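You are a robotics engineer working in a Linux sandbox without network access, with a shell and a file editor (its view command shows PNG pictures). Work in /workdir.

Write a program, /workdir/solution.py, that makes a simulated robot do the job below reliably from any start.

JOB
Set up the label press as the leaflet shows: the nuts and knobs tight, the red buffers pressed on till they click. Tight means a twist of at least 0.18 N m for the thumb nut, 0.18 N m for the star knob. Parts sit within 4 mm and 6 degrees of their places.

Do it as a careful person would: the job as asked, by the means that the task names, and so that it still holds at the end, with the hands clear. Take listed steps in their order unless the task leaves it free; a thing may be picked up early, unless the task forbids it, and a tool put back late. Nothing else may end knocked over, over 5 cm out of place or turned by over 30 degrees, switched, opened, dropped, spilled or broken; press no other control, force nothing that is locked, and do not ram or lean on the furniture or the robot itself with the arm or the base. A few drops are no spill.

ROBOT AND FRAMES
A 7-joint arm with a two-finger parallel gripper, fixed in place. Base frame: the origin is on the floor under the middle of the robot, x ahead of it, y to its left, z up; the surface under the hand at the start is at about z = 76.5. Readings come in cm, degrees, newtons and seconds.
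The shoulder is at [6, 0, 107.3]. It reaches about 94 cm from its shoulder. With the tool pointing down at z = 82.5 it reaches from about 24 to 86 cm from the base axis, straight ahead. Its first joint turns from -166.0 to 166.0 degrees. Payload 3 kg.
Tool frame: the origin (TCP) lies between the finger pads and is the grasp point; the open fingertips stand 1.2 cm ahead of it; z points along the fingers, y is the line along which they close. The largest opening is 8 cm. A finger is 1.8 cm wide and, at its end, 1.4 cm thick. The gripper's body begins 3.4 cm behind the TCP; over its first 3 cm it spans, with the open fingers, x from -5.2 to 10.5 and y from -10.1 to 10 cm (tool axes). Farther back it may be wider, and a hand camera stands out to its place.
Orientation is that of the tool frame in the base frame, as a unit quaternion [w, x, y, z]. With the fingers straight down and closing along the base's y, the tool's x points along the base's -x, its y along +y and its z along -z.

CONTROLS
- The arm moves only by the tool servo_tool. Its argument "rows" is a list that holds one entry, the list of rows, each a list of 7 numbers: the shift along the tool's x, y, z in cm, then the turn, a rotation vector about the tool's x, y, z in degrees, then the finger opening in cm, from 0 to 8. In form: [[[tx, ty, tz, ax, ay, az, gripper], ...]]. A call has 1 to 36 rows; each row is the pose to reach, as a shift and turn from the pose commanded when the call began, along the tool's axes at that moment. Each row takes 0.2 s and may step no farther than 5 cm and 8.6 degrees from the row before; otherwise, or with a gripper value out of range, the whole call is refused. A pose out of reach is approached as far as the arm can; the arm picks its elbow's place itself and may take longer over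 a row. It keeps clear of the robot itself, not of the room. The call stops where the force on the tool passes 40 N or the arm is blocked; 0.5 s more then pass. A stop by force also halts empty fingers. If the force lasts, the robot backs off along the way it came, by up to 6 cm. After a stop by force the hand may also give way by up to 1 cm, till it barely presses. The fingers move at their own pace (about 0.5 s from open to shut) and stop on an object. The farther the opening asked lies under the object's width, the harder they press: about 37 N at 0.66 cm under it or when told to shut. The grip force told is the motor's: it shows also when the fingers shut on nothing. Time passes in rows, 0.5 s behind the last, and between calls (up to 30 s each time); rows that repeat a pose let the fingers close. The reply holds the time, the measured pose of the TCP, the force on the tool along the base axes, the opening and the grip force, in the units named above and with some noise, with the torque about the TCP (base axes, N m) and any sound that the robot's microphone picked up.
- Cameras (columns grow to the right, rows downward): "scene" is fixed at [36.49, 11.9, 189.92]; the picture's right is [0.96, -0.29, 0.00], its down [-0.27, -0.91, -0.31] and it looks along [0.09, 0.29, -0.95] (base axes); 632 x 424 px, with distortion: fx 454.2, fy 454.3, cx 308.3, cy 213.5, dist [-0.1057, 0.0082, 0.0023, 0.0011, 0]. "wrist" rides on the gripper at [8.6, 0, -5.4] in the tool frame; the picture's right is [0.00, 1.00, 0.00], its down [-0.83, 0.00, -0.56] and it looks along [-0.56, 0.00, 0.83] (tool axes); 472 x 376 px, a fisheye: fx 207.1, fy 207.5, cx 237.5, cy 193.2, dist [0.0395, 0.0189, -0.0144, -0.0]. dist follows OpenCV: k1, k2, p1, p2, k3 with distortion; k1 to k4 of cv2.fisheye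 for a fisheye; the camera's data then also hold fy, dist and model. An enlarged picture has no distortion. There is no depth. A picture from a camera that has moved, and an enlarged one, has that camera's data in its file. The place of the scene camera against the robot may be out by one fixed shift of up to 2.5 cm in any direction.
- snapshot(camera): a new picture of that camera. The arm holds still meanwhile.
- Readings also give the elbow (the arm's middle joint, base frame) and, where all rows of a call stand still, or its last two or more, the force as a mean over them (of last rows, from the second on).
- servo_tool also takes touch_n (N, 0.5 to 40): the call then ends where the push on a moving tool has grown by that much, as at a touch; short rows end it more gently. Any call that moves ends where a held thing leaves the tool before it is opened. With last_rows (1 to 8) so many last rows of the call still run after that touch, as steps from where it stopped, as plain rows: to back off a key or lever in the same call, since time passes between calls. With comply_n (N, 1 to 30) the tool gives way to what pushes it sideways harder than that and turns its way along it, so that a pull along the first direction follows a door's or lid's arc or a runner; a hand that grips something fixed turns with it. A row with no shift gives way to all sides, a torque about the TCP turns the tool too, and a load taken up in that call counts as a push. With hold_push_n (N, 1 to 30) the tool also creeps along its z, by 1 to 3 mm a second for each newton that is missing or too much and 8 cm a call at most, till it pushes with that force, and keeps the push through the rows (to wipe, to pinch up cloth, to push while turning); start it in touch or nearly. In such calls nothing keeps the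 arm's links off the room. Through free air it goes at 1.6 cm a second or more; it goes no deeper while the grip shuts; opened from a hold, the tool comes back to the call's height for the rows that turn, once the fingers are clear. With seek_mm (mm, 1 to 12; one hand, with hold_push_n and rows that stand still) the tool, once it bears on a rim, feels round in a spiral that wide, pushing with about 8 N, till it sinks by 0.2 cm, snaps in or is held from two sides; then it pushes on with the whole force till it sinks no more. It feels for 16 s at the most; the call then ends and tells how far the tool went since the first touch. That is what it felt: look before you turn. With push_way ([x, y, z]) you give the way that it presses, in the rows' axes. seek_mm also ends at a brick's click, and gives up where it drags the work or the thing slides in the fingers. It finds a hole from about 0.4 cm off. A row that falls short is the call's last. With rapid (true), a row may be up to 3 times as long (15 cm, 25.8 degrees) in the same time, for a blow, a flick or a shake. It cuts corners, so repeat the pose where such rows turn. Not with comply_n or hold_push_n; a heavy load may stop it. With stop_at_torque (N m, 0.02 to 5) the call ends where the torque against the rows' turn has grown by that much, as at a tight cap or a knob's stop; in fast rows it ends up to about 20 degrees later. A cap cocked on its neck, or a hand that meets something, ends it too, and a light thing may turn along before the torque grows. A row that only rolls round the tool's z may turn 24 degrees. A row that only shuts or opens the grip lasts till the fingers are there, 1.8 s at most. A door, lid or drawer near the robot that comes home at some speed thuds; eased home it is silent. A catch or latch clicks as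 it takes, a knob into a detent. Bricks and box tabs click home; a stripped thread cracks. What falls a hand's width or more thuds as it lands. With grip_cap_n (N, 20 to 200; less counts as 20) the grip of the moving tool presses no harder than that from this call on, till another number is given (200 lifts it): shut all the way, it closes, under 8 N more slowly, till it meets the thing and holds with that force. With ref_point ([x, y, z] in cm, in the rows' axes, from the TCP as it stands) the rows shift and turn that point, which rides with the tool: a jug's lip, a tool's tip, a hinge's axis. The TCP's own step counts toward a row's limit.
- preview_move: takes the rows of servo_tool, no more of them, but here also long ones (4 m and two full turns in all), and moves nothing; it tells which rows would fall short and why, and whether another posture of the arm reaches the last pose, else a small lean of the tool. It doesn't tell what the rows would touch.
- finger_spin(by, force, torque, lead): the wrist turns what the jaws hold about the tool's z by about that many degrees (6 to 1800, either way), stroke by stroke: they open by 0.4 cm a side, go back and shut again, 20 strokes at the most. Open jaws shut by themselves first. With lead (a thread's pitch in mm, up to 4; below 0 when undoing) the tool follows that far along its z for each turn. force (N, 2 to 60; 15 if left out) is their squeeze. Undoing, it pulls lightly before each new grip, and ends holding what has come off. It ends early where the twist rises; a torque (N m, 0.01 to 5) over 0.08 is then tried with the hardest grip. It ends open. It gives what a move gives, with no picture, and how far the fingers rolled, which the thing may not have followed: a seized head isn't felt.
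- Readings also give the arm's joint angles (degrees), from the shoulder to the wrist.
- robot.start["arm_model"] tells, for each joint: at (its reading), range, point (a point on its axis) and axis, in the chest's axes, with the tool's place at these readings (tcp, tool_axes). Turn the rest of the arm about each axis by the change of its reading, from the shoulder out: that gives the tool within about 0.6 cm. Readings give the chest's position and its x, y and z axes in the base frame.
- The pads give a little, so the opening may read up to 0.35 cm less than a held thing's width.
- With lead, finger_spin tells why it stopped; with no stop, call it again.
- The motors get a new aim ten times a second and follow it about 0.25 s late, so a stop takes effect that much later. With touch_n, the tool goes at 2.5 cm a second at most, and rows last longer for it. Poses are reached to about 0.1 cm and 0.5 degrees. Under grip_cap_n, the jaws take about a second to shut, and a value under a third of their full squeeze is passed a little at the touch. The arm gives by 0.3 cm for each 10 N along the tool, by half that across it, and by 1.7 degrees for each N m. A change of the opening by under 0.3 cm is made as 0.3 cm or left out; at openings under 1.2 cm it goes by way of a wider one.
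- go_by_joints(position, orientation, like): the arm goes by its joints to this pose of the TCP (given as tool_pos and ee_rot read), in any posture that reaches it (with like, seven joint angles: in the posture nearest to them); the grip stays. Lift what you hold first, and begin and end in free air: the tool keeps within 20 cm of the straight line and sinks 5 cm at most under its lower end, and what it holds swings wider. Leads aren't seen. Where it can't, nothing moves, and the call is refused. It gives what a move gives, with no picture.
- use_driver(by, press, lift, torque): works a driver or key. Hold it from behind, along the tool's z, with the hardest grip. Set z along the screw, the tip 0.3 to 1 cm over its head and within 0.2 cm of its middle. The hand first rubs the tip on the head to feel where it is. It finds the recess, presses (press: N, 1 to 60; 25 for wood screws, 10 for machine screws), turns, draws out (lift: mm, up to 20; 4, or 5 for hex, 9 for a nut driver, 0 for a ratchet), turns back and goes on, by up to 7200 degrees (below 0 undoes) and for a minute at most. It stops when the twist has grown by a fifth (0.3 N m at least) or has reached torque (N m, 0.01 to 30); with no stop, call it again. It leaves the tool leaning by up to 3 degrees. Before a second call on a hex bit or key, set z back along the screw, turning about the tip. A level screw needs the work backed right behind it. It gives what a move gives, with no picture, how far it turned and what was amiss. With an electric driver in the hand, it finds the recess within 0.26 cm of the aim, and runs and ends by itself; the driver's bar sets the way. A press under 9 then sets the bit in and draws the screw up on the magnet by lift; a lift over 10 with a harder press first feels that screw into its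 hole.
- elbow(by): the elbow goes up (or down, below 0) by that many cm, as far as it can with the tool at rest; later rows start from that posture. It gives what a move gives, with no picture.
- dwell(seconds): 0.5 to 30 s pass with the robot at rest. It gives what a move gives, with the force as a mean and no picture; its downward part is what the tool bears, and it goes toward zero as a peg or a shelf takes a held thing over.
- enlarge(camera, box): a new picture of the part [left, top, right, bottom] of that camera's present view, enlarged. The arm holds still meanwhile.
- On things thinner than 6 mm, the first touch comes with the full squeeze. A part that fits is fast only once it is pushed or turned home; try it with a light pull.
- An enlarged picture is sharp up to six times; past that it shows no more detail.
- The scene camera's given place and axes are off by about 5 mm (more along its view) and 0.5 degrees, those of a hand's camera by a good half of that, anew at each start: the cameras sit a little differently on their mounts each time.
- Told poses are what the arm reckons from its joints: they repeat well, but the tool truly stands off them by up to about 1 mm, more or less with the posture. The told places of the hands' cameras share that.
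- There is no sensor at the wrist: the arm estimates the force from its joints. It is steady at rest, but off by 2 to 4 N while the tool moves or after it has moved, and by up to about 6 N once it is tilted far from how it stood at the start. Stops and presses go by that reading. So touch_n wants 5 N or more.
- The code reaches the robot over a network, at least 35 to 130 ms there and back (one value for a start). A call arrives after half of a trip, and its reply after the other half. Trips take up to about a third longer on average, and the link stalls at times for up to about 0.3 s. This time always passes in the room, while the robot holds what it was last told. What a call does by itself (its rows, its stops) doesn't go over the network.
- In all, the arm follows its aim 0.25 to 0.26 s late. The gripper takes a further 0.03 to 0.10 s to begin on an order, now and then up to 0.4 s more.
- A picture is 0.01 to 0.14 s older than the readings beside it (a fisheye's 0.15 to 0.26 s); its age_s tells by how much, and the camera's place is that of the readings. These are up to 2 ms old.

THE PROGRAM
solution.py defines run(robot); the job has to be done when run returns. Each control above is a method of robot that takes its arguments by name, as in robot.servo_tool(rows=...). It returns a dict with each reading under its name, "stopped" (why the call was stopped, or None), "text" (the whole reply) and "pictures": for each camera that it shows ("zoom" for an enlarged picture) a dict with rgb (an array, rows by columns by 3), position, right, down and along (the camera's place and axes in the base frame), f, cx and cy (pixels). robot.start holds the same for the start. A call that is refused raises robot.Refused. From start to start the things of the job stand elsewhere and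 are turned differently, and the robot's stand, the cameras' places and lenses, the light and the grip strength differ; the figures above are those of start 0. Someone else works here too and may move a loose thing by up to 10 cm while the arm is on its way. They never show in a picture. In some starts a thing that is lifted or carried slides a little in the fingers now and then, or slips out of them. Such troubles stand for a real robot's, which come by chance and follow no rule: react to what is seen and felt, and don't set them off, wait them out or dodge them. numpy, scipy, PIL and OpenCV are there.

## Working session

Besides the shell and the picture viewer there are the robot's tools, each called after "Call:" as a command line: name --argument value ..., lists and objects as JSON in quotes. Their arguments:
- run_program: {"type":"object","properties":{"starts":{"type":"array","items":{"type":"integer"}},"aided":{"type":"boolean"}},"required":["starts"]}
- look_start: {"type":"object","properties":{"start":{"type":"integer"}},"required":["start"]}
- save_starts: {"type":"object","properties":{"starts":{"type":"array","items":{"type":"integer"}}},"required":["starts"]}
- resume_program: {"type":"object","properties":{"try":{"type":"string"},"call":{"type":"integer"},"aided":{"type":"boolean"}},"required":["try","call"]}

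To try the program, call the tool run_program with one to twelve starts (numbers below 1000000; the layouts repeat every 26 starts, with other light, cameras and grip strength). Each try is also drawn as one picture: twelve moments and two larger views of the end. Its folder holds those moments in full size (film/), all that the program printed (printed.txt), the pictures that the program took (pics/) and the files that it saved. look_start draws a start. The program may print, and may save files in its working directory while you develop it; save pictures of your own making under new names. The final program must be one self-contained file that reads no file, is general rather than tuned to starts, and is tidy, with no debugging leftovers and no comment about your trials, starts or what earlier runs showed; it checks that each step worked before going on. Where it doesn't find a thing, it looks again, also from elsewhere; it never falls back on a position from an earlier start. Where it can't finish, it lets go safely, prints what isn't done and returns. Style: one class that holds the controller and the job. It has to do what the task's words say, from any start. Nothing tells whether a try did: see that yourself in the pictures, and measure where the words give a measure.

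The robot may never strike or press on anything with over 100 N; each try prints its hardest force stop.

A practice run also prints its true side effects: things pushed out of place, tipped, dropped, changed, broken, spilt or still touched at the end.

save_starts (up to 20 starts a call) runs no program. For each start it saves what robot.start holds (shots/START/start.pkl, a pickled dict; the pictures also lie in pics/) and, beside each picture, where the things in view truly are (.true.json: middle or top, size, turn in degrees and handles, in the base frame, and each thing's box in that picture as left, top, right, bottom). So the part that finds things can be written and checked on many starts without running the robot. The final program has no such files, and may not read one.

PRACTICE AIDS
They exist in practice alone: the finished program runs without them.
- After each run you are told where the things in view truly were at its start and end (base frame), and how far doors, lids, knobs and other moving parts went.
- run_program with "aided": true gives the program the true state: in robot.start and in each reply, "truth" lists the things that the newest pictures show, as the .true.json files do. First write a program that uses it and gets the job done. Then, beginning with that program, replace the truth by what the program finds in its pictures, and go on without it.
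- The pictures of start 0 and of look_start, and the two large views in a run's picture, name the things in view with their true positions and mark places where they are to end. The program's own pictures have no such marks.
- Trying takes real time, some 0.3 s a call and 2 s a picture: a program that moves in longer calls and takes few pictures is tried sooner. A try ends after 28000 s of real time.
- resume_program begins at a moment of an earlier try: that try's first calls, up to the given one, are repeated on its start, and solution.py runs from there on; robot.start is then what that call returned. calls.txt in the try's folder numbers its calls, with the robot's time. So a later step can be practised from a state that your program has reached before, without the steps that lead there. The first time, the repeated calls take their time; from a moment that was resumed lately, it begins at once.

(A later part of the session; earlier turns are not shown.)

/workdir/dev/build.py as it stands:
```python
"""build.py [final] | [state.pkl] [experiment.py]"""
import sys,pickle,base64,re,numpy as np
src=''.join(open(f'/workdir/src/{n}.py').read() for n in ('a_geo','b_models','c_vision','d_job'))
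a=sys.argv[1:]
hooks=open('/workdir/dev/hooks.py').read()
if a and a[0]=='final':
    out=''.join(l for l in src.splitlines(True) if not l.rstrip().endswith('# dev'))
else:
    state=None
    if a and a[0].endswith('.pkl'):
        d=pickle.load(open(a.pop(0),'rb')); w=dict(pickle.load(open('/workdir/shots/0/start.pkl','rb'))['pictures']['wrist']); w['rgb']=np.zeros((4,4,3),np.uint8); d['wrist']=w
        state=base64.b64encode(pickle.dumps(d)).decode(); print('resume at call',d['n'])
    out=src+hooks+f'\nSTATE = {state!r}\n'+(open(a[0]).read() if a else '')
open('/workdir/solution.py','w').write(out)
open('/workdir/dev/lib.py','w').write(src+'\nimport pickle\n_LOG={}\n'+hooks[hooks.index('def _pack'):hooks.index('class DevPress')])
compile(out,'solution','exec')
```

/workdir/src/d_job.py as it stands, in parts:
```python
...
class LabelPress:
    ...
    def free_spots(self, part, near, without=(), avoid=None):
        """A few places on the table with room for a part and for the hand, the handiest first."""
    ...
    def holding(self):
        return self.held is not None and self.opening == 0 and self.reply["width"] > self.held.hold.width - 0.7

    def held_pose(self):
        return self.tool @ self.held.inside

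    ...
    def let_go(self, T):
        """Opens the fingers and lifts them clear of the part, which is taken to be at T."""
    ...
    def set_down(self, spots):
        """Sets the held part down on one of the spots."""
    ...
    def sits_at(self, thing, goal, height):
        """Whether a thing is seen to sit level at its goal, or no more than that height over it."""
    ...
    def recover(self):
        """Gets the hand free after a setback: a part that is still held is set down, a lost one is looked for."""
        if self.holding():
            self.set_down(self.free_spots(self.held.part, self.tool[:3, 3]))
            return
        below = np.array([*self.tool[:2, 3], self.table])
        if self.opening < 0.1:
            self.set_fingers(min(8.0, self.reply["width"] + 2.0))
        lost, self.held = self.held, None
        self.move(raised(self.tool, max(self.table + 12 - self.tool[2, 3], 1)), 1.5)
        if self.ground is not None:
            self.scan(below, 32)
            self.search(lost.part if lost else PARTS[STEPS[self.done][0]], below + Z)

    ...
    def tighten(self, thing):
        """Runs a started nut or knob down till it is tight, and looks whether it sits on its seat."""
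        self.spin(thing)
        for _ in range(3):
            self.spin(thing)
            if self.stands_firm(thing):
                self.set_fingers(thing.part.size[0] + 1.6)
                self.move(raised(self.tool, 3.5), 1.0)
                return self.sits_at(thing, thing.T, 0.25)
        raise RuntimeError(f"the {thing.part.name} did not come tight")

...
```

```bash
cd /workdir && cat > /tmp/e.py <<'E'
import sys; sys.path.insert(0,'dev'); from ed import *
sub(J,'''        if self.holding():
            self.set_down(self.free_spots(self.held.part, self.tool[:3, 3]))
            return
''','''        if self.holding():
            try:
                self.set_down(self.free_spots(self.held.part, self.tool[:3, 3]))
            except RuntimeError:
                stuck = self.holding() and self.reply["stopped"]
                if not stuck:
                    raise
                self.let_go(self.held_pose())
            return
''')
sub(J,'''                return self.sits_at(thing, thing.T, 0.25)
''','''                if self.sits_at(thing, thing.T, 0.25):
                    return thing
''')
E
python3 /tmp/e.py && python3 dev/build.py && sed -n '/def tighten/,/did not come tight/p' src/d_job.py
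```

```text
    def tighten(self, thing):
        """Runs a started nut or knob down till it is tight, and looks whether it sits on its seat."""
        self.spin(thing)
        for _ in range(3):
            self.spin(thing)
            if self.stands_firm(thing):
                self.set_fingers(thing.part.size[0] + 1.6)
                self.move(raised(self.tool, 3.5), 1.0)
                if self.sits_at(thing, thing.T, 0.25):
                    return thing
        raise RuntimeError(f"the {thing.part.name} did not come tight")
```

Call:
run_program --starts '[78,80,81,83,84,86,87,88,90,91,92,93]' --aided true

```text
start 78: the program ran to its end; ended at 1693 s after 797 calls; force stops 0; side effects: none; picture: runs/024_start78/film.png
truly, at the start (base frame, cm): bearing block middle [61.4, 51.8, 76.0], turned 68.0 degrees; bearing strap middle [69.8, 1.9, 75.0], turned -103.0 degrees; guide peg middle [64.7, 32.5, 77.2], turned -33.0 degrees; bearing block middle [66.7, 23.2, 76.0], turned -10.0 degrees; bearing strap middle [86.8, 35.6, 75.0], turned 89.0 degrees; guide peg middle [47.4, 61.1, 77.2], turned -95.0 degrees; hinge arm middle [6.4, 70.4, 76.4], turned -52.0 degrees; label platen middle [57.2, 27.0, 75.3], turned 56.0 degrees; label screen middle [23.5, 83.1, 75.3], turned -115.0 degrees; screen clamp middle [7.3, 55.9, 75.0], turned -66.0 degrees; label squeegee middle [70.1, 15.9, 77.2], turned -149.0 degrees; sealed ink pot middle [72.2, 44.7, 76.6], turned 18.0 degrees; thumb nut middle [22.1, 38.2, 75.2], turned 50.0 degrees; rubber buffer middle [31.0, 29.9, 75.4], turned 84.0 degrees; thumb nut middle [77.6, 7.0, 75.2], turned -170.0 degrees; rubber buffer middle [45.1, 21.1, 75.4], turned 155.0 degrees
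truly, at the end (base frame, cm): bearing block middle [50.9, 45.9, 78.0], turned 135.0 degrees; bearing strap middle [50.9, 46.0, 80.0], turned -45.0 degrees; guide peg middle [41.6, 33.4, 77.8], turned -19.0 degrees; bearing block middle [38.9, 57.9, 78.0], turned -45.0 degrees; bearing strap middle [38.9, 58.0, 80.0], turned 135.0 degrees; guide peg middle [26.2, 48.7, 77.8], turned -79.0 degrees; hinge arm middle [42.9, 50.1, 79.6], turned -45.0 degrees; label screen middle [36.0, 43.3, 79.1], turned -46.0 degrees; screen clamp middle [41.3, 48.6, 80.4], turned -45.0 degrees; label squeegee middle [46.7, 32.3, 79.2], turned -136.0 degrees; sealed ink pot middle [25.4, 54.0, 78.6], turned 104.0 degrees; thumb nut middle [52.2, 47.3, 81.2], turned 31.0 degrees; thumb nut middle [40.2, 59.3, 81.2], turned -113.0 degrees; star knob middle [43.8, 46.1, 81.8], turned 13.0 degrees; star knob middle [38.9, 51.0, 81.8], turned -159.0 degrees; peg stand middle [71.4, 34.0, 75.4], turned -45.0 degrees
Setback: the nut slipped out of the fingers
Setback: the nut is not where it was
Setback: the nut lies the other way up
Setback: the platen slipped out of the fingers
Setback: the pot slipped out of the fingers
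The label press is set up.

start 80: the program ran to its end; ended at 1537 s after 687 calls; force stops 1, the hardest at 40 N; side effects: none; picture: runs/024_start80/film.png
truly, at the start (base frame, cm): bearing block middle [85.7, 27.3, 76.0], turned 41.0 degrees; bearing strap middle [69.9, -9.1, 75.0], turned 164.0 degrees; guide peg middle [81.0, 10.1, 77.2], turned -122.0 degrees; bearing block middle [70.5, 35.2, 76.0], turned -136.0 degrees; bearing strap middle [57.1, 17.6, 75.0], turned -113.0 degrees; guide peg middle [65.6, 39.4, 77.2], turned 69.0 degrees; hinge arm middle [17.7, 47.3, 76.4], turned 24.0 degrees; label platen middle [68.5, 18.3, 75.3], turned -40.0 degrees; label screen middle [27.9, 72.4, 75.3], turned 23.0 degrees; screen clamp middle [1.5, 60.4, 75.0], turned -79.0 degrees; label squeegee middle [76.2, -1.5, 77.2], turned -137.0 degrees; sealed ink pot middle [87.3, 11.6, 76.6], turned -170.0 degrees; thumb nut middle [48.9, 10.4, 75.2], turned 70.0 degrees; rubber buffer middle [53.7, 12.1, 75.4], turned -114.0 degrees; thumb nut middle [67.5, -1.6, 75.2], turned -52.0 degrees; rubber buffer middle [43.5, 7.1, 75.4], turned 23.0 degrees
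truly, at the end (base frame, cm): bearing block middle [54.4, 35.3, 78.0], turned 135.0 degrees; bearing strap middle [42.4, 47.4, 80.0], turned -45.0 degrees; guide peg middle [45.1, 22.7, 77.8], turned -91.0 degrees; bearing block middle [42.4, 47.4, 78.0], turned 135.0 degrees; bearing strap middle [54.5, 35.4, 80.0], turned -45.0 degrees; guide peg middle [29.7, 38.2, 77.8], turned 100.0 degrees; hinge arm middle [46.5, 39.6, 79.6], turned -45.0 degrees; label screen middle [39.5, 32.8, 79.1], turned -46.0 degrees; screen clamp middle [44.9, 37.9, 80.4], turned -46.0 degrees; label squeegee middle [50.3, 21.8, 79.2], turned -136.0 degrees; sealed ink pot middle [28.9, 43.3, 78.6], turned -98.0 degrees; thumb nut middle [55.8, 36.7, 81.2], turned 96.0 degrees; thumb nut middle [43.8, 48.7, 81.2], turned 36.0 degrees; star knob middle [47.3, 35.5, 81.8], turned -107.0 degrees; star knob middle [42.4, 40.5, 81.8], turned 124.0 degrees; peg stand middle [75.0, 23.3, 75.4], turned -45.0 degrees
Setback: the strap slipped out of the fingers
The label press is set up.

start 81: the program ran to its end; ended at 1779 s after 785 calls; force stops 0; side effects: none; picture: runs/024_start81/film.png
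truly, at the start (base frame, cm): bearing block middle [46.0, 16.7, 76.0], turned 180.0 degrees; bearing strap middle [52.3, 22.7, 75.0], turned 132.0 degrees; guide peg middle [61.9, 43.6, 77.2], turned -114.0 degrees; bearing block middle [49.6, 8.4, 76.0], turned -72.0 degrees; bearing strap middle [80.0, 31.7, 75.0], turned -106.0 degrees; guide peg middle [45.0, 61.2, 77.2], turned 10.0 degrees; hinge arm middle [5.1, 65.4, 76.4], turned -44.0 degrees; label platen middle [61.3, 27.3, 75.3], turned -41.0 degrees; label screen middle [27.2, 81.4, 75.3], turned 71.0 degrees; screen clamp middle [-1.8, 58.0, 75.0], turned -15.0 degrees; label squeegee middle [69.8, 2.4, 77.2], turned -156.0 degrees; sealed ink pot middle [66.4, 15.9, 76.6], turned 74.0 degrees; thumb nut middle [53.2, 49.4, 75.2], turned -59.0 degrees; rubber buffer middle [39.5, 13.8, 75.4], turned 7.0 degrees; thumb nut middle [43.2, 22.1, 75.2], turned 137.0 degrees; rubber buffer middle [74.8, 44.3, 75.4], turned -163.0 degrees
truly, at the end (base frame, cm): bearing block middle [47.4, 42.3, 78.0], turned 135.0 degrees; bearing strap middle [47.4, 42.4, 80.0], turned 135.0 degrees; guide peg middle [38.0, 29.8, 77.8], turned -84.0 degrees; bearing block middle [35.3, 54.4, 78.0], turned 135.0 degrees; bearing strap middle [35.4, 54.5, 80.0], turned -46.0 degrees; guide peg middle [22.7, 45.1, 77.8], turned 25.0 degrees; hinge arm middle [39.6, 46.4, 79.6], turned -45.0 degrees; label screen middle [32.6, 39.7, 79.1], turned -46.0 degrees; screen clamp middle [38.0, 44.8, 80.4], turned -45.0 degrees; label squeegee middle [43.2, 28.8, 79.2], turned -135.0 degrees; sealed ink pot middle [21.9, 50.4, 78.6], turned 133.0 degrees; thumb nut middle [36.7, 55.8, 81.2], turned 64.0 degrees; thumb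 nut middle [48.7, 43.8, 81.3], turned -64.0 degrees; star knob middle [40.4, 42.4, 81.8], turned 152.0 degrees; star knob middle [35.5, 47.3, 81.8], turned -57.0 degrees; peg stand middle [67.9, 30.4, 75.4], turned -45.0 degrees
Setback: the block slipped out of the fingers
Setback: the platen slipped out of the fingers
The label press is set up.

start 83: the program ran to its end; ended at 1528 s after 695 calls; force stops 0; side effects: none; picture: runs/024_start83/film.png
truly, at the start (base frame, cm): bearing block middle [66.6, 17.5, 76.0], turned 5.0 degrees; bearing strap middle [57.6, 8.7, 75.0], turned -69.0 degrees; guide peg middle [76.6, 36.1, 77.2], turned -144.0 degrees; bearing block middle [92.6, 11.2, 76.0], turned 11.0 degrees; bearing strap middle [90.0, 1.5, 75.0], turned 58.0 degrees; guide peg middle [72.5, 39.8, 77.2], turned 73.0 degrees; hinge arm middle [25.9, 55.9, 76.4], turned 146.0 degrees; label platen middle [74.6, 20.2, 75.3], turned -45.0 degrees; label screen middle [34.8, 71.8, 75.3], turned -50.0 degrees; screen clamp middle [10.0, 54.2, 75.0], turned -16.0 degrees; label squeegee middle [67.4, 38.5, 77.2], turned 141.0 degrees; sealed ink pot middle [88.3, 31.8, 76.6], turned -179.0 degrees; thumb nut middle [69.7, 1.8, 75.2], turned 140.0 degrees; rubber buffer middle [75.3, 11.8, 75.4], turned -30.0 degrees; thumb nut middle [42.6, 17.3, 75.2], turned -67.0 degrees; rubber buffer middle [61.4, 14.2, 75.4], turned 35.0 degrees
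truly, at the end (base frame, cm): bearing block middle [61.5, 35.3, 78.0], turned -45.0 degrees; bearing strap middle [61.5, 35.3, 80.0], turned -45.0 degrees; guide peg middle [36.9, 38.1, 77.8], turned -119.0 degrees; bearing block middle [49.4, 47.4, 78.0], turned -45.0 degrees; bearing strap middle [49.5, 47.4, 80.0], turned 134.0 degrees; guide peg middle [52.2, 22.7, 77.8], turned 43.0 degrees; hinge arm middle [53.7, 39.4, 79.6], turned -45.0 degrees; label screen middle [46.8, 32.6, 79.1], turned -45.0 degrees; screen clamp middle [52.1, 37.8, 80.4], turned -45.0 degrees; label squeegee middle [57.3, 21.7, 79.2], turned 45.0 degrees; sealed ink pot middle [35.9, 43.2, 78.6], turned 116.0 degrees; thumb nut middle [62.9, 36.7, 81.2], turned 169.0 degrees; thumb nut middle [50.8, 48.7, 81.2], turned -59.0 degrees; star knob middle [54.5, 35.3, 81.8], turned 5.0 degrees; star knob middle [49.6, 40.3, 81.8], turned -55.0 degrees; peg stand middle [82.0, 23.3, 75.4], turned -45.0 degrees
The label press is set up.

start 84: the program ran to its end; ended at 1541 s after 709 calls; force stops 0; side effects: none; picture: runs/024_start84/film.png
truly, at the start (base frame, cm): bearing block middle [66.3, -8.6, 76.0], turned 90.0 degrees; bearing strap middle [80.5, 28.1, 75.0], turned 152.0 degrees; guide peg middle [62.7, 40.6, 77.2], turned -126.0 degrees; bearing block middle [88.6, 32.7, 76.0], turned 131.0 degrees; bearing strap middle [57.4, 3.0, 75.0], turned 77.0 degrees; guide peg middle [77.2, 14.4, 77.2], turned 142.0 degrees; hinge arm middle [16.0, 53.8, 76.4], turned -40.0 degrees; label platen middle [66.0, 17.6, 75.3], turned -86.0 degrees; label screen middle [26.4, 69.6, 75.3], turned -37.0 degrees; screen clamp middle [2.3, 52.5, 75.0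], turned -70.0 degrees; label squeegee middle [77.4, 0.9, 77.2], turned -123.0 degrees; sealed ink pot middle [71.4, 8.6, 76.6], turned -58.0 degrees; thumb nut middle [86.0, 21.6, 75.2], turned 155.0 degrees; rubber buffer middle [54.0, 10.6, 75.4], turned 164.0 degrees; thumb nut middle [64.7, 35.6, 75.2], turned 139.0 degrees; rubber buffer middle [66.0, 2.8, 75.4], turned 3.0 degrees
truly, at the end (base frame, cm): bearing block middle [54.4, 35.3, 78.0], turned 135.0 degrees; bearing strap middle [42.4, 47.3, 80.0], turned 135.0 degrees; guide peg middle [29.8, 38.1, 77.8], turned -108.0 degrees; bearing block middle [42.4, 47.4, 78.0], turned 135.0 degrees; bearing strap middle [54.5, 35.3, 80.0], turned 135.0 degrees; guide peg middle [45.2, 22.7, 77.8], turned 153.0 degrees; hinge arm middle [46.6, 39.4, 79.6], turned -45.0 degrees; label screen middle [39.7, 32.6, 79.1], turned -45.0 degrees; screen clamp middle [45.1, 37.8, 80.4], turned -45.0 degrees; label squeegee middle [50.4, 21.7, 79.2], turned -135.0 degrees; sealed ink pot middle [29.0, 43.2, 78.6], turned 2.0 degrees; thumb nut middle [43.8, 48.7, 81.2], turned 111.0 degrees; thumb nut middle [55.8, 36.7, 81.2], turned 43.0 degrees; star knob middle [47.5, 35.3, 81.8], turned 129.0 degrees; star knob middle [42.6, 40.3, 81.8], turned -113.0 degrees; peg stand middle [75.0, 23.3, 75.4], turned -45.0 degrees
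The label press is set up.

start 86: the program ran to its end; ended at 1492 s after 688 calls; force stops 0; side effects: none; picture: runs/024_start86/film.png
truly, at the start (base frame, cm): bearing block middle [85.1, 0.2, 76.0], turned -14.0 degrees; bearing strap middle [69.0, 0.5, 75.0], turned -32.0 degrees; guide peg middle [56.1, 52.5, 77.2], turned 154.0 degrees; bearing block middle [63.7, -4.2, 76.0], turned -139.0 degrees; bearing strap middle [75.0, 7.6, 75.0], turned 139.0 degrees; guide peg middle [64.7, 39.3, 77.2], turned -81.0 degrees; hinge arm middle [14.9, 52.8, 76.4], turned -45.0 degrees; label platen middle [67.9, 15.8, 75.3], turned -60.0 degrees; label screen middle [32.0, 64.5, 75.3], turned -60.0 degrees; screen clamp middle [19.9, 30.6, 75.0], turned -51.0 degrees; label squeegee middle [76.1, -2.9, 77.2], turned 94.0 degrees; sealed ink pot middle [92.4, 19.6, 76.6], turned -69.0 degrees; thumb nut middle [60.7, 5.0, 75.2], turned 108.0 degrees; rubber buffer middle [57.7, -4.8, 75.4], turned -102.0 degrees; thumb nut middle [33.5, 20.6, 75.2], turned 144.0 degrees; rubber buffer middle [82.3, 28.8, 75.4], turned 179.0 degrees
truly, at the end (base frame, cm): bearing block middle [45.9, 43.8, 78.0], turned -45.0 degrees; bearing strap middle [46.0, 43.8, 80.0], turned -45.0 degrees; guide peg middle [33.3, 34.5, 77.8], turned 168.0 degrees; bearing block middle [58.0, 31.8, 78.0], turned -45.0 degrees; bearing strap middle [58.0, 31.8, 80.0], turned 135.0 degrees; guide peg middle [48.6, 19.2, 77.8], turned -112.0 degrees; hinge arm middle [50.1, 35.8, 79.6], turned -45.0 degrees; label screen middle [43.2, 29.1, 79.1], turned -46.0 degrees; screen clamp middle [48.7, 34.3, 80.4], turned -45.0 degrees; label squeegee middle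 [76.1, -2.9, 77.2], turned 94.0 degrees; sealed ink pot middle [94.5, 19.3, 76.6], turned -78.0 degrees; thumb nut middle [59.3, 33.2, 81.2], turned 115.0 degrees; thumb nut middle [47.3, 45.2, 81.2], turned 162.0 degrees; star knob middle [51.0, 31.8, 81.8], turned -168.0 degrees; star knob middle [46.1, 36.7, 81.8], turned -85.0 degrees; peg stand middle [78.5, 19.8, 75.4], turned -45.0 degrees
Setback: the pot slipped out of the fingers
Setback: the pot can't be taken where it lies
Setback: the pot can't be taken where it lies
Setback: the pot can't be taken where it lies
Setback: the pot can't be taken where it lies
Setback: the pot can't be taken where it lies
Setback: the pot can't be taken where it lies
Not done: pot, squeegee

start 87: the program ran to its end; ended at 1609 s after 723 calls; force stops 0; side effects: none; picture: runs/024_start87/film.png
truly, at the start (base frame, cm): bearing block middle [38.6, 13.7, 76.0], turned -101.0 degrees; bearing strap middle [54.7, 9.3, 75.0], turned 52.0 degrees; guide peg middle [43.7, 55.7, 75.2], turned 137.0 degrees; bearing block middle [63.3, 0.6, 76.0], turned 5.0 degrees; bearing strap middle [67.8, 7.6, 75.0], turned 143.0 degrees; guide peg middle [67.6, 39.5, 77.2], turned 63.0 degrees; hinge arm middle [6.9, 62.5, 76.4], turned -42.0 degrees; label platen middle [58.6, 28.4, 75.3], turned 138.0 degrees; label screen middle [20.1, 71.2, 75.3], turned -43.0 degrees; screen clamp middle [6.4, 51.7, 75.0], turned -41.0 degrees; label squeegee middle [80.6, 20.6, 77.2], turned -12.0 degrees; sealed ink pot middle [61.4, 15.7, 76.6], turned 115.0 degrees; thumb nut middle [67.1, 20.6, 75.2], turned -126.0 degrees; rubber buffer middle [44.2, 9.9, 75.4], turned 37.0 degrees; thumb nut middle [48.5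, 6.9, 75.2], turned 169.0 degrees; rubber buffer middle [30.3, 22.4, 75.4], turned -67.0 degrees
truly, at the end (base frame, cm): bearing block middle [47.4, 42.4, 78.0], turned -45.0 degrees; bearing strap middle [35.4, 54.5, 80.0], turned 135.0 degrees; guide peg middle [22.7, 45.2, 77.8], turned 131.0 degrees; bearing block middle [35.3, 54.4, 78.0], turned 135.0 degrees; bearing strap middle [47.4, 42.4, 80.0], turned 135.0 degrees; guide peg middle [38.1, 29.8, 77.8], turned 79.0 degrees; hinge arm middle [39.4, 46.6, 79.6], turned -45.0 degrees; label screen middle [32.5, 39.7, 79.1], turned -46.0 degrees; screen clamp middle [37.9, 45.0, 80.4], turned -46.0 degrees; label squeegee middle [43.2, 28.8, 79.2], turned 45.0 degrees; sealed ink pot middle [21.9, 50.3, 78.6], turned 177.0 degrees; thumb nut middle [36.7, 55.8, 81.2], turned 30.0 degrees; thumb nut middle [48.7, 43.8, 81.2], turned -176.0 degrees; star knob middle [35.4, 47.5, 81.8], turned -91.0 degrees; star knob middle [40.3, 42.5, 81.8], turned -147.0 degrees; peg stand middle [67.9, 30.4, 75.4], turned -45.0 degrees
Setback: the clamp slipped out of the fingers
The label press is set up.

start 88: the program ran to its end; ended at 1491 s after 677 calls; force stops 0; side effects: none; picture: runs/024_start88/film.png
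truly, at the start (base frame, cm): bearing block middle [49.6, 16.2, 76.0], turned -105.0 degrees; bearing strap middle [65.3, 9.5, 75.0], turned 39.0 degrees; guide peg middle [73.3, 12.1, 77.2], turned -34.0 degrees; bearing block middle [46.5, 58.7, 76.0], turned 178.0 degrees; bearing strap middle [60.2, 0.7, 75.0], turned -112.0 degrees; guide peg middle [51.7, 27.2, 77.2], turned -19.0 degrees; hinge arm middle [4.6, 60.0, 76.4], turned -54.0 degrees; label platen middle [59.3, 29.6, 75.3], turned -44.0 degrees; label screen middle [18.1, 80.2, 75.3], turned -37.0 degrees; screen clamp middle [25.8, 67.4, 75.0], turned 41.0 degrees; label squeegee middle [74.4, 38.8, 77.2], turned 18.0 degrees; sealed ink pot middle [76.2, 18.9, 76.6], turned 56.0 degrees; thumb nut middle [53.8, 20.1, 75.2], turned 31.0 degrees; rubber buffer middle [49.2, 5.7, 75.4], turned 63.0 degrees; thumb nut middle [56.0, 46.6, 75.2], turned 64.0 degrees; rubber buffer middle [66.7, 23.3, 75.4], turned -25.0 degrees
truly, at the end (base frame, cm): bearing block middle [47.4, 42.4, 78.0], turned -45.0 degrees; bearing strap middle [35.4, 54.4, 80.0], turned 135.0 degrees; guide peg middle [22.8, 45.2, 77.8], turned 30.0 degrees; bearing block middle [35.4, 54.4, 78.0], turned 135.0 degrees; bearing strap middle [47.4, 42.4, 80.0], turned -44.0 degrees; guide peg middle [38.1, 29.8, 77.8], turned -9.0 degrees; hinge arm middle [39.5, 46.5, 79.6], turned -45.0 degrees; label screen middle [32.6, 39.6, 79.1], turned -45.0 degrees; screen clamp middle [38.0, 44.9, 80.4], turned -45.0 degrees; label squeegee middle [43.2, 28.8, 79.2], turned 45.0 degrees; sealed ink pot middle [21.7, 50.2, 78.6], turned 116.0 degrees; thumb nut middle [48.7, 43.8, 81.2], turned 78.0 degrees; thumb nut middle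 [36.7, 55.8, 81.2], turned -124.0 degrees; star knob middle [35.4, 47.4, 81.8], turned -103.0 degrees; star knob middle [40.4, 42.4, 81.8], turned -166.0 degrees; peg stand middle [67.9, 30.4, 75.4], turned -45.0 degrees
The label press is set up.

start 90: the program ran to its end; ended at 1559 s after 709 calls; force stops 0; side effects: none; picture: runs/024_start90/film.png
truly, at the start (base frame, cm): bearing block middle [53.1, 13.7, 76.0], turned 108.0 degrees; bearing strap middle [81.5, 10.1, 75.0], turned 88.0 degrees; guide peg middle [58.6, 51.4, 77.2], turned -17.0 degrees; bearing block middle [42.4, 18.4, 76.0], turned -115.0 degrees; bearing strap middle [79.5, -0.2, 75.0], turned 55.0 degrees; guide peg middle [76.2, 5.5, 77.2], turned 124.0 degrees; hinge arm middle [17.6, 55.5, 76.4], turned -43.0 degrees; label platen middle [69.6, 23.8, 75.3], turned -36.0 degrees; label screen middle [27.0, 78.8, 75.3], turned -15.0 degrees; screen clamp middle [15.3, 44.9, 75.0], turned 145.0 degrees; label squeegee middle [75.9, 17.5, 77.2], turned -141.0 degrees; sealed ink pot middle [88.4, 34.3, 76.6], turned 155.0 degrees; thumb nut middle [70.8, 37.7, 75.2], turned -22.0 degrees; rubber buffer middle [61.0, 13.8, 75.4], turned -43.0 degrees; thumb nut middle [65.2, 0.7, 75.2], turned -79.0 degrees; rubber buffer middle [59.9, 20.5, 75.4], turned -59.0 degrees
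truly, at the end (base frame, cm): bearing block middle [58.0, 38.8, 78.0], turned 135.0 degrees; bearing strap middle [58.0, 38.8, 80.0], turned 135.0 degrees; guide peg middle [33.3, 41.6, 77.8], turned 13.0 degrees; bearing block middle [45.9, 50.9, 78.0], turned -45.0 degrees; bearing strap middle [46.0, 50.9, 80.0], turned 134.0 degrees; guide peg middle [48.7, 26.3, 77.8], turned 153.0 degrees; hinge arm middle [50.2, 42.9, 79.6], turned -45.0 degrees; label screen middle [43.3, 36.1, 79.1], turned -45.0 degrees; screen clamp middle [48.6, 41.4, 80.4], turned 135.0 degrees; label squeegee middle [53.9, 25.2, 79.2], turned -135.0 degrees; sealed ink pot middle [32.3, 46.7, 78.6], turned 80.0 degrees; thumb nut middle [47.3, 52.3, 81.2], turned 21.0 degrees; thumb nut middle [59.3, 40.2, 81.2], turned -45.0 degrees; star knob middle [51.1, 38.9, 81.8], turned -69.0 degrees; star knob middle [46.2, 43.8, 81.8], turned 173.0 degrees; peg stand middle [78.5, 26.9, 75.4], turned -45.0 degrees
Setback: the nut is not where it was
The label press is set up.

start 91: the program ran to its end; ended at 1015 s after 479 calls; force stops 0; side effects: none; picture: runs/024_start91/film.png
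truly, at the start (base frame, cm): bearing block middle [49.6, 57.0, 76.0], turned 46.0 degrees; bearing strap middle [64.3, 4.0, 75.0], turned 87.0 degrees; guide peg middle [67.5, 38.1, 77.2], turned -116.0 degrees; bearing block middle [47.0, 12.6, 76.0], turned -150.0 degrees; bearing strap middle [33.6, 19.2, 75.0], turned 172.0 degrees; guide peg middle [53.7, 5.0, 77.2], turned -115.0 degrees; hinge arm middle [8.0, 61.1, 76.4], turned -45.0 degrees; label platen middle [59.5, 28.5, 75.3], turned -41.0 degrees; label screen middle [17.2, 79.3, 75.3], turned -15.0 degrees; screen clamp middle [2.8, 55.1, 75.0], turned 124.0 degrees; label squeegee middle [74.2, 43.4, 77.2], turned -149.0 degrees; sealed ink pot middle [49.5, 19.0, 76.6], turned -77.0 degrees; thumb nut middle [56.3, -2.6, 75.2], turned -171.0 degrees; rubber buffer middle [70.6, 35.8, 75.4], turned -47.0 degrees; thumb nut middle [61.1, 45.4, 75.2], turned -154.0 degrees; rubber buffer middle [52.8, 24.0, 75.4], turned 134.0 degrees
truly, at the end (base frame, cm): bearing block middle [47.4, 42.4, 78.0], turned -45.0 degrees; bearing strap middle [47.4, 42.4, 80.0], turned 135.0 degrees; guide peg middle [38.0, 29.8, 77.8], turned -102.0 degrees; bearing block middle [35.4, 54.4, 78.0], turned -45.0 degrees; bearing strap middle [35.4, 54.5, 80.0], turned 135.0 degrees; guide peg middle [22.8, 45.2, 77.8], turned -56.0 degrees; hinge arm middle [39.4, 46.6, 79.6], turned -45.0 degrees; label screen middle [32.5, 39.7, 79.1], turned -45.0 degrees; screen clamp middle [37.8, 45.0, 80.4], turned 135.0 degrees; label squeegee middle [74.2, 43.4, 77.2], turned -149.0 degrees; sealed ink pot middle [49.5, 19.0, 76.6], turned -77.0 degrees; thumb nut middle [48.7, 43.8, 81.2], turned -127.0 degrees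; thumb nut middle [36.7, 55.8, 81.2], turned 69.0 degrees; star knob middle [79.7, 32.6, 75.4], turned 135.0 degrees; star knob middle [40.3, 42.5, 82.4], turned 151.0 degrees; leaflet middle [60.3, 68.2, 87.8], turned -45.0 degrees
Setback: the knob has turned in the fingers
Setback: there is no room for the knob
Setback: there is no room for the knob
Setback: there is no room for the knob
Setback: there is no room for the knob
Setback: there is no room for the knob
Setback: there is no room for the knob
Not done: knob, knob, pot, squeegee

start 92: the program ran to its end; ended at 1600 s after 710 calls; force stops 0; side effects: none; picture: runs/024_start92/film.png
truly, at the start (base frame, cm): bearing block middle [40.8, 13.0, 76.0], turned -139.0 degrees; bearing strap middle [70.9, -11.1, 75.0], turned 91.0 degrees; guide peg middle [48.2, 13.0, 77.2], turned -170.0 degrees; bearing block middle [81.3, 29.2, 76.0], turned -178.0 degrees; bearing strap middle [76.2, 4.2, 75.0], turned -37.0 degrees; guide peg middle [86.2, 16.8, 77.2], turned 24.0 degrees; hinge arm middle [9.1, 58.7, 76.4], turned -41.0 degrees; label platen middle [61.8, -1.8, 75.3], turned 32.0 degrees; label screen middle [35.9, 76.2, 75.3], turned 61.0 degrees; screen clamp middle [12.6, 43.9, 75.0], turned -52.0 degrees; label squeegee middle [65.4, 17.8, 77.2], turned 56.0 degrees; sealed ink pot middle [67.7, 9.0, 76.6], turned -153.0 degrees; thumb nut middle [59.5, 50.5, 75.2], turned 29.0 degrees; rubber buffer middle [57.1, 20.6, 75.4], turned -148.0 degrees; thumb nut middle [60.7, 10.8, 75.2], turned -8.0 degrees; rubber buffer middle [76.1, 12.9, 75.4], turned -35.0 degrees
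truly, at the end (base frame, cm): bearing block middle [54.4, 35.4, 78.0], turned -45.0 degrees; bearing strap middle [54.5, 35.4, 80.0], turned 135.0 degrees; guide peg middle [45.2, 22.7, 77.8], turned -154.0 degrees; bearing block middle [42.4, 47.4, 78.0], turned 135.0 degrees; bearing strap middle [42.4, 47.4, 80.0], turned -45.0 degrees; guide peg middle [29.7, 38.1, 77.8], turned 85.0 degrees; hinge arm middle [46.5, 39.5, 79.6], turned -45.0 degrees; label screen middle [39.6, 32.7, 79.1], turned -45.0 degrees; screen clamp middle [44.9, 38.0, 80.4], turned -45.0 degrees; label squeegee middle [50.4, 21.8, 79.2], turned 45.0 degrees; sealed ink pot middle [28.7, 43.2, 78.6], turned -92.0 degrees; thumb nut middle [55.8, 36.7, 81.2], turned 178.0 degrees; thumb nut middle [43.8, 48.7, 81.2], turned 26.0 degrees; star knob middle [42.5, 40.4, 81.8], turned 169.0 degrees; star knob middle [47.4, 35.4, 81.8], turned 116.0 degrees; peg stand middle [74.9, 23.4, 75.4], turned -45.0 degrees
The label press is set up.

start 93: the program ran to its end; ended at 1683 s after 790 calls; force stops 0; side effects: none; picture: runs/024_start93/film.png
truly, at the start (base frame, cm): bearing block middle [82.4, 14.7, 76.0], turned -49.0 degrees; bearing strap middle [56.1, 19.3, 75.0], turned 158.0 degrees; guide peg middle [62.6, 42.1, 77.2], turned -89.0 degrees; bearing block middle [57.9, -5.2, 76.0], turned -120.0 degrees; bearing strap middle [65.0, 5.2, 75.0], turned 61.0 degrees; guide peg middle [68.0, 39.1, 77.2], turned -126.0 degrees; hinge arm middle [11.9, 59.5, 76.4], turned -53.0 degrees; label platen middle [63.2, 26.2, 75.3], turned -44.0 degrees; label screen middle [28.4, 78.6, 75.3], turned -148.0 degrees; screen clamp middle [4.1, 52.6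, 75.0], turned -62.0 degrees; label squeegee middle [84.1, 38.5, 77.2], turned -43.0 degrees; sealed ink pot middle [60.3, 13.4, 76.6], turned -74.0 degrees; thumb nut middle [46.4, 14.3, 75.2], turned -101.0 degrees; rubber buffer middle [52.7, 0.5, 75.4], turned 97.0 degrees; thumb nut middle [72.9, 11.5, 75.2], turned 93.0 degrees; rubber buffer middle [49.3, 4.5, 75.4], turned -6.0 degrees
truly, at the end (base frame, cm): bearing block middle [50.9, 38.9, 78.0], turned -45.0 degrees; bearing strap middle [38.9, 51.0, 80.0], turned 135.0 degrees; guide peg middle [41.6, 26.3, 77.8], turned -44.0 degrees; bearing block middle [38.9, 50.9, 78.0], turned -45.0 degrees; bearing strap middle [51.0, 38.9, 80.0], turned 134.0 degrees; guide peg middle [26.2, 41.6, 77.8], turned -54.0 degrees; hinge arm middle [43.0, 43.0, 79.6], turned -45.0 degrees; label screen middle [36.1, 36.1, 79.1], turned -46.0 degrees; screen clamp middle [41.4, 41.4, 80.4], turned -46.0 degrees; label squeegee middle [46.8, 25.2, 79.2], turned -135.0 degrees; sealed ink pot middle [25.4, 46.7, 78.6], turned -14.0 degrees; thumb nut middle [40.2, 52.3, 81.2], turned -63.0 degrees; thumb nut middle [52.2, 40.3, 81.2], turned 147.0 degrees; star knob middle [43.9, 39.0, 81.8], turned -134.0 degrees; star knob middle [38.9, 43.9, 81.8], turned -82.0 degrees; peg stand middle [71.4, 26.9, 75.4], turned -45.0 degrees
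Setback: the block has turned in the fingers
Setback: the peg slipped out of the fingers
The label press is set up.
```

```bash
cd /workdir; tail -42 runs/024_start86/out.txt | cut -c1-200; echo; tail -22 runs/024_start91/out.txt | cut -c1-220; echo; grep -n -B6 -A3 "has turned" runs/024_start93/out.txt | cut -c1-200; grep -n -B4 -A3 "stopped" runs/024_start80/out.txt | cut -c1-200; grep -B3 -A22 "nut slipped" runs/024_start78/out.txt | cut -c1-200
```

```text
   placed support 0.92 [-0.1  -0.13  0.61] [ 0.1 -0.  96.3]
TIGHTEN 14 t 1020.2 call 513
   spin: at [-0.01 -0.    1.46] [43.1, 24.8, -7.4, 126.5, 4.6, 29.3, 8.4] ['fingers rolled: 880.0', 'strokes: 6'] 1086.7
   spin: at [-0.04  0.01  1.55] [43.4, 24.5, -7.7, 127.0, 5.9, 28.5, 7.2] ['fingers rolled: 880.0', 'strokes: 6'] 1147.6
   firm [2.83, 2.83, 2.83, 2.83, 2.83, 2.83, 2.83, 2.83, 2.83, 2.83, 2.83, 2.83, 2.83, 2.83, 2.83, 2.83, 2.83, 2.83, 2.83, 2.83, 2.83, 2.85, 2.95] [-0.13, -0.16, -0.08, 0.18, 0.01, -0.15, 0.05, -0.06,
   placed support 0.95 [-0.02 -0.04  0.08] [-0.1  0.  30.6]
STEP 15 knob t 1183.1 call 557 cpu 102
  remeasured support 0.84 [ 0.05  0.06 -0.01  0.03  0.   -0.09]
  pick knob tilt 0 roll 70 w 2.8 cost 0.2
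  confirm knob support 0.93 [0.02 0.1  0.65] [-191, -185]
   width 2.88 grip 29.9 F [0.3, -1.9, 1.0] at [ 0.06 -0.    0.23]
   in hand 0.73 [-0.07 -0.01 -0.02  0.02 -0.38 -0.06] | free 0.84 [ 0.08  0.   -0.1 ] [-0.2  0.4  0.3] SLID
   over: entry 0.55 off [0.01 0.01]
   lowered: gap 0.74 off [-0.01  0.07] [ 0.1  0.4 -0. ] F [0.0, -0.9, 1.5] 
   rolled: gap 0.62 off [0.03 0.05] F [-0.5, -2.5, 4.2]
   pulled: rise 0.03 F [0.8, -1.2, -5.2]
   placed support 0.90 [-0.05  0.08  0.59] [ -0.4  -0.6 165.6]
TIGHTEN 15 t 1231.9 call 587
   spin: at [-0.06 -0.03  1.52] [49.9, 23.7, -6.9, 128.5, 6.8, 28.1, 6.3] ['fingers rolled: 880.0', 'strokes: 6'] 1299.0
   spin: at [-0.02 -0.03  1.57] [47.9, 23.6, -5.1, 128.2, 4.3, 28.5, 6.9] ['fingers rolled: 880.0', 'strokes: 6'] 1359.6
   firm [3.02, 3.02, 3.02, 3.02, 3.02, 3.02, 3.02, 3.02, 3.02, 3.02, 3.02, 3.02, 3.02, 3.02, 3.02, 3.02, 3.02, 3.0, 2.95, 2.85, 2.83, 2.83, 2.83, 2.85, 2.95] [0.07, -0.01, -0.06, -0.07, -0.01, -0.01, 
   placed support 0.94 [0.02 0.06 0.1 ] [ 0.2 -0.  41.3]
STEP 16 pot t 1398.4 call 633 cpu 107
  shifting pot
  pick pot tilt 35 roll 184 w 4.2 cost 4.5
  confirm pot support 0.86 [ 0.02 -0.01 -0.  ] [-143, -143]
   width 4.05 grip 29.8 F [-0.5, -0.3, 1.6] at [-0.    0.   -0.03]
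   stopped: stopped in row 4: the held thing left the tool; the commanded pose is now the measured one 1417.7
Setback: the pot slipped out of the fingers
STEP 16 pot t 1422.6 call 649 cpu 111
Setback: the pot can't be taken where it lies
STEP 16 pot t 1434.2 call 656 cpu 118
Setback: the pot can't be taken where it lies
STEP 16 pot t 1446.6 call 663 cpu 124
Setback: the pot can't be taken where it lies
STEP 16 pot t 1457.6 call 670 cpu 130
Setback: the pot can't be taken where it lies
STEP 16 pot t 1470.2 call 677 cpu 138
Setback: the pot can't be taken where it lies
STEP 16 pot t 1482.1 call 684 cpu 144
Setback: the pot can't be taken where it lies
Not done: pot, squeegee

   straightened [48.4, -18.4, 1.1, 136.8, 0.3, 61.3, 49.3] None
  pick clamp tilt 0 roll 30 w 2.0 cost 0.7
  confirm clamp support 0.93 [-0.13 -0.03 -0.03] []
   width 1.91 grip 37.2 F [0.3, 1.1, 1.1] at [-0.03  0.    0.93]
   in hand 0.94 [-0.01  0.02 -0.   -0.02 -0.43 -0.02] | free 0.90 [ 0.07  0.03 -0.07] [0.  0.  0.1] 
   over: entry 1.55 off [0.02 0.03]
   lowered: gap -0.01 off [ 0.04 -0.06] [-0.2 -0.3  0.1] F [-0.5, 1.2, 1.7] 
   placed support 0.99 [ 0.02 -0.06  0.03] [ 0.  -0.2  0. ]
STEP 14 knob t 976.6 call 456 cpu 87
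  remeasured support 0.72 [-0.01  0.02 -0.   -0.    0.   -0.  ]
  pick knob tilt 0 roll 140 w 2.8 cost 0.2
  confirm knob support 0.91 [-0.1   0.03 -1.02] [-190, -190]
   width 2.83 grip 37.1 F [-0.8, -1.5, 0.9] at [-0.07  0.    0.22]
   in hand 0.82 [-0.14 -0.02 -0.04  0.76 -0.7  -1.44] | free 0.93 [ 0.22 -0.01 -0.23] [ 1.   0.6 -0.9] SLID
Setback: the knob has turned in the fingers
Setback: there is no room for the knob
Setback: there is no room for the knob
Setback: there is no room for the knob
Setback: there is no room for the knob
Setback: there is no room for the knob
Setback: there is no room for the knob
Not done: knob, knob, pot, squeegee

18-   over: entry 4.60 off [-0.01  0.02]
19-   lowered: gap 4.90 off [ 0.   -0.01] [-0.  0. -0.] F [-1.3, 1.3, 2.6] 
20-   push: gap 4.88 off [ 0.02 -0.07] F [-2.5, 2.1, 7.7]
21-   seek: gap 4.83 off [0.21 0.08] F [-1.2, -1.7, 7.8] []
22-   lowered: gap 4.82 off [0.08 0.07] [-0.  -0.1  0.3] F [-2.5, 0.3, 3.4] 
23-   in hand 0.57 [ 0.09  0.02  0.    0.17  0.27 -0.36] | free 0.91 [ 0.43  0.01 -0.17] [ 0.5  9.8 -0.2] SLID
24:Setback: the block has turned in the fingers
25-   in hand 0.88 [-0.02 -0.02 -0.02 -0.17 -0.52 -0.02] | free 0.94 [ 0.02 -0.01 -0.05] [-0.3  0.1 -0.1] 
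26-   lowered: gap 0.14 off [-0.02  0.02] [ 0.  -0.1  0.3] F [-2.2, 0.2, 0.7] 
27-STEP 1 block t 185.2 call 98 cpu 24
44-STEP 4 strap t 250.6 call 147 cpu 36
45-  pick strap tilt 0 roll 84 w 2.2 cost 2.2
46-  confirm strap support 1.00 [-0.01  0.06  0.01] []
47-   width 2.11 grip 38.1 F [-1.2, 0.6, 1.0] at [-0.03 -0.    0.96]
48:   stopped: stopped in row 4: the held thing left the tool; the commanded pose is now the measured one 264.4
49-Setback: the strap slipped out of the fingers
50-STEP 4 strap t 270.4 call 161 cpu 38
51-  pick strap tilt 0 roll 84 w 2.2 cost 2.2
--
99-   width 1.36 grip 37.9 F [0.4, 1.0, 1.1] at [-0.07  0.    0.23]
100-   in hand 0.84 [-0.09  0.   -0.01  0.02 -0.02 -0.  ] | free 0.84 [-0.05  0.   -0.04] [ 0.1  0.  -0. ] 
101-   over: entry 0.78 off [-0.01 -0.  ]
102-   lowered: gap 0.91 off [-0.01  0.03] [-0.1 -0.1 -0.1] F [1.8, 1.3, 1.6] 
103:   stopped: stopped in row 3: it sank and bears again, or is held from two sides; the commanded pose is now the measured one 799.5
104-   seek: gap 0.01 off [0.15 0.05] F [1.9, 0.3, 4.1] ['heard: snap']
105-   placed support 1.00 [0.03 0.01 0.05] [ 0.1 -0.1 -0.1]
106-STEP 9 buffer t 805.1 call 363 cpu 67
--
109-   width 1.36 grip 38.0 F [-1.4, 0.2, 0.2] at [-0.02  0.    0.18]
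110-   in hand 0.78 [-0.06 -0.01 -0.03  0.24 -0.31  0.  ] | free 0.79 [-0.   -0.02 -0.06] [ 0.8 -0.3  0. ] 
111-   over: entry 0.78 off [-0.   -0.03]
112-   lowered: gap 0.72 off [ 0.06 -0.02] [-0.5  0.1 -0.1] F [1.1, 0.6, 1.1] 
113:   stopped: stopped in row 3: it sank and bears again, or is held from two sides; the commanded pose is now the measured one 837.0
114-   seek: gap -0.02 off [ 0.12 -0.06] F [-0.8, 2.9, 0.4] ['heard: snap']
115-   placed support 1.00 [ 0.04 -0.03  0.03] [ 0.  -0.2  0.4]
116-STEP 10 peg t 842.6 call 385 cpu 72
--
120-   in hand 0.92 [-0.07  0.   -0.02  0.11  0.03  0.  ] | free 0.96 [-0.    0.01 -0.11] [ 0.  -1.6  0. ] 
121-   over: entry 1.35 off [0.07 0.02]
122-   lowered: gap 1.35 off [ 0.06 -0.05] [ 0.2  0.4 -0. ] F [0.9, 1.3, 0.5] 
123-   push: gap 0.94 off [0.05 0.12] F [2.3, 2.7, 1.4]
124:   stopped: stopped in row 3: it sank and bears again, or is held from two sides; the commanded pose is now the measured one 881.4
125-   seek: gap -0.04 off [0.03 0.18] F [0.9, 1.6, 2.3] []
126-   placed support 0.91 [0.   0.05 0.02] [ 0.4 -0.  -0. ]
127-STEP 11 peg t 887.5 call 408 cpu 78
--
131-   in hand 0.93 [-0.22  0.05 -0.03  0.11  0.01 -0.  ] | free 0.92 [-0.18  0.06 -0.09] [ 0.  -1.3  0. ] 
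132-   over: entry 1.35 off [ 0.02 -0.02]
133-   lowered: gap 1.40 off [-0.05  0.03] [-0.3 -0.2 -0.4] F [0.6, 1.3, 2.5] 
134-   push: gap 1.39 off [-0.03  0.04] F [0.1, 0.4, 7.6]
135:   stopped: stopped in row 3: it sank and bears again, or is held from two sides; the commanded pose is now the measured one 919.7
136-   seek: gap -0.01 off [0.16 0.13] F [1.4, 0.8, 2.2] []
137-   placed support 0.90 [0.04 0.04 0.02] [ 0.3 -0.2 -0.4]
138-STEP 12 screen t 925.8 call 431 cpu 81
--
162-   over: entry 0.55 off [ 0.   -0.05]
163-   lowered: gap 0.76 off [-0.03 -0.06] [-0.  -0.1  0.1] F [2.3, 0.4, 1.8] 
164-   rolled: gap 0.70 off [ 0.08 -0.02] F [0.3, 1.3, 7.1]
165-   pulled: rise 0.01 F [1.9, 1.5, -4.4]
166:   stopped: stopped in row 1: the force on the tool passed its limit at 40 N (the readings are from after the stop); the commanded pose is now the measured one 1068.9
167-   placed support 0.93 [-0.08 -0.07  0.57] [  0.2  -0.5 164.3]
168-TIGHTEN 14 t 1073.2 call 517
169-   spin: at [-0.01 -0.14  1.57] [47.5, 23.7, -6.6, 128.2, 4.2, 28.2, 7.6] ['stops so far: 1, the hardest at 40 N', 'fingers rolled: 880.0', 'strokes: 6'] 1141.0
  confirm nut support 0.83 [-0.03 -0.03 -0.  ] [-141, -143]
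   width 2.34 grip 35.2 F [-1.6, 0.2, -1.0] at [-0.    0.    0.38]
   stopped: stopped in row 11: the held thing left the tool; the commanded pose is now the measured one 299.6
Setback: the nut slipped out of the fingers
STEP 5 nut t 304.7 call 187 cpu 56
  pick nut tilt 0 roll 158 w 2.55 cost 0.3
  confirm nut support 0.05 [ 0.2  -0.17 -0.  ] [-62, -61]
Setback: the nut is not where it was
   straightened [12.7, -19.0, 2.0, 143.5, 0.7, 55.3, 14.2] None
STEP 5 nut t 334.3 call 199 cpu 67
  pick nut tilt 0 roll 161 w 2.55 cost 0.3
  confirm nut support 0.84 [ 0.03 -0.13 -0.  ] [-133, -134]
   width 2.48 grip 34.8 F [0.0, 0.3, -0.2] at [ 0.02 -0.    0.34]
   in hand 0.91 [-0.09  0.01 -0.02 -0.17  0.44  0.01] | free 0.88 [ 0.04  0.03 -0.1 ] [-0.5  1.1  0. ] 
   over: entry 0.60 off [-0.03 -0.01]
   lowered: gap 0.64 off [0.   0.03] [0.  0.1 0.5] F [-2.3, 1.5, -0.7] 
   rolled: gap 0.52 off [0.13 0.07] F [-1.9, -1.2, 5.7]
   pulled: rise 0.00 F [1.0, 1.5, -1.5]
   placed support 0.94 [0.18 0.03 0.44] [  0.6  -0.2 104.5]
TIGHTEN 5 t 383.6 call 224
   spin: at [-0.07  0.11  1.58] [39.8, 39.1, 6.4, 100.8, -6.3, 40.2, 14.2] ['fingers rolled: 880.0', 'strokes: 6'] 448.9
   spin: at [-0.13  0.09  1.61] [40.5, 39.0, 5.7, 100.8, -6.4, 40.5, 14.8] ['fingers rolled: 880.0', 'strokes: 6'] 509.2
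   firm [2.34, 2.34, 2.34, 2.34, 2.34, 2.34, 2.34, 2.34, 2.34, 2.34, 2.34, 2.34, 2.34, 2.34, 2.34, 2.34, 2.34, 2.34, 2.34, 2.34, 2.38, 2.45] [-0.08, -0.28, -0.12, -0.22, -0.14, -0.16, -0.06, -0.12, -0
   placed support 0.90 [ 0.18  0.04 -0.06] [0.2 0.3 0. ]
STEP 6 nut t 545.0 call 267 cpu 77
  shifting nut
```

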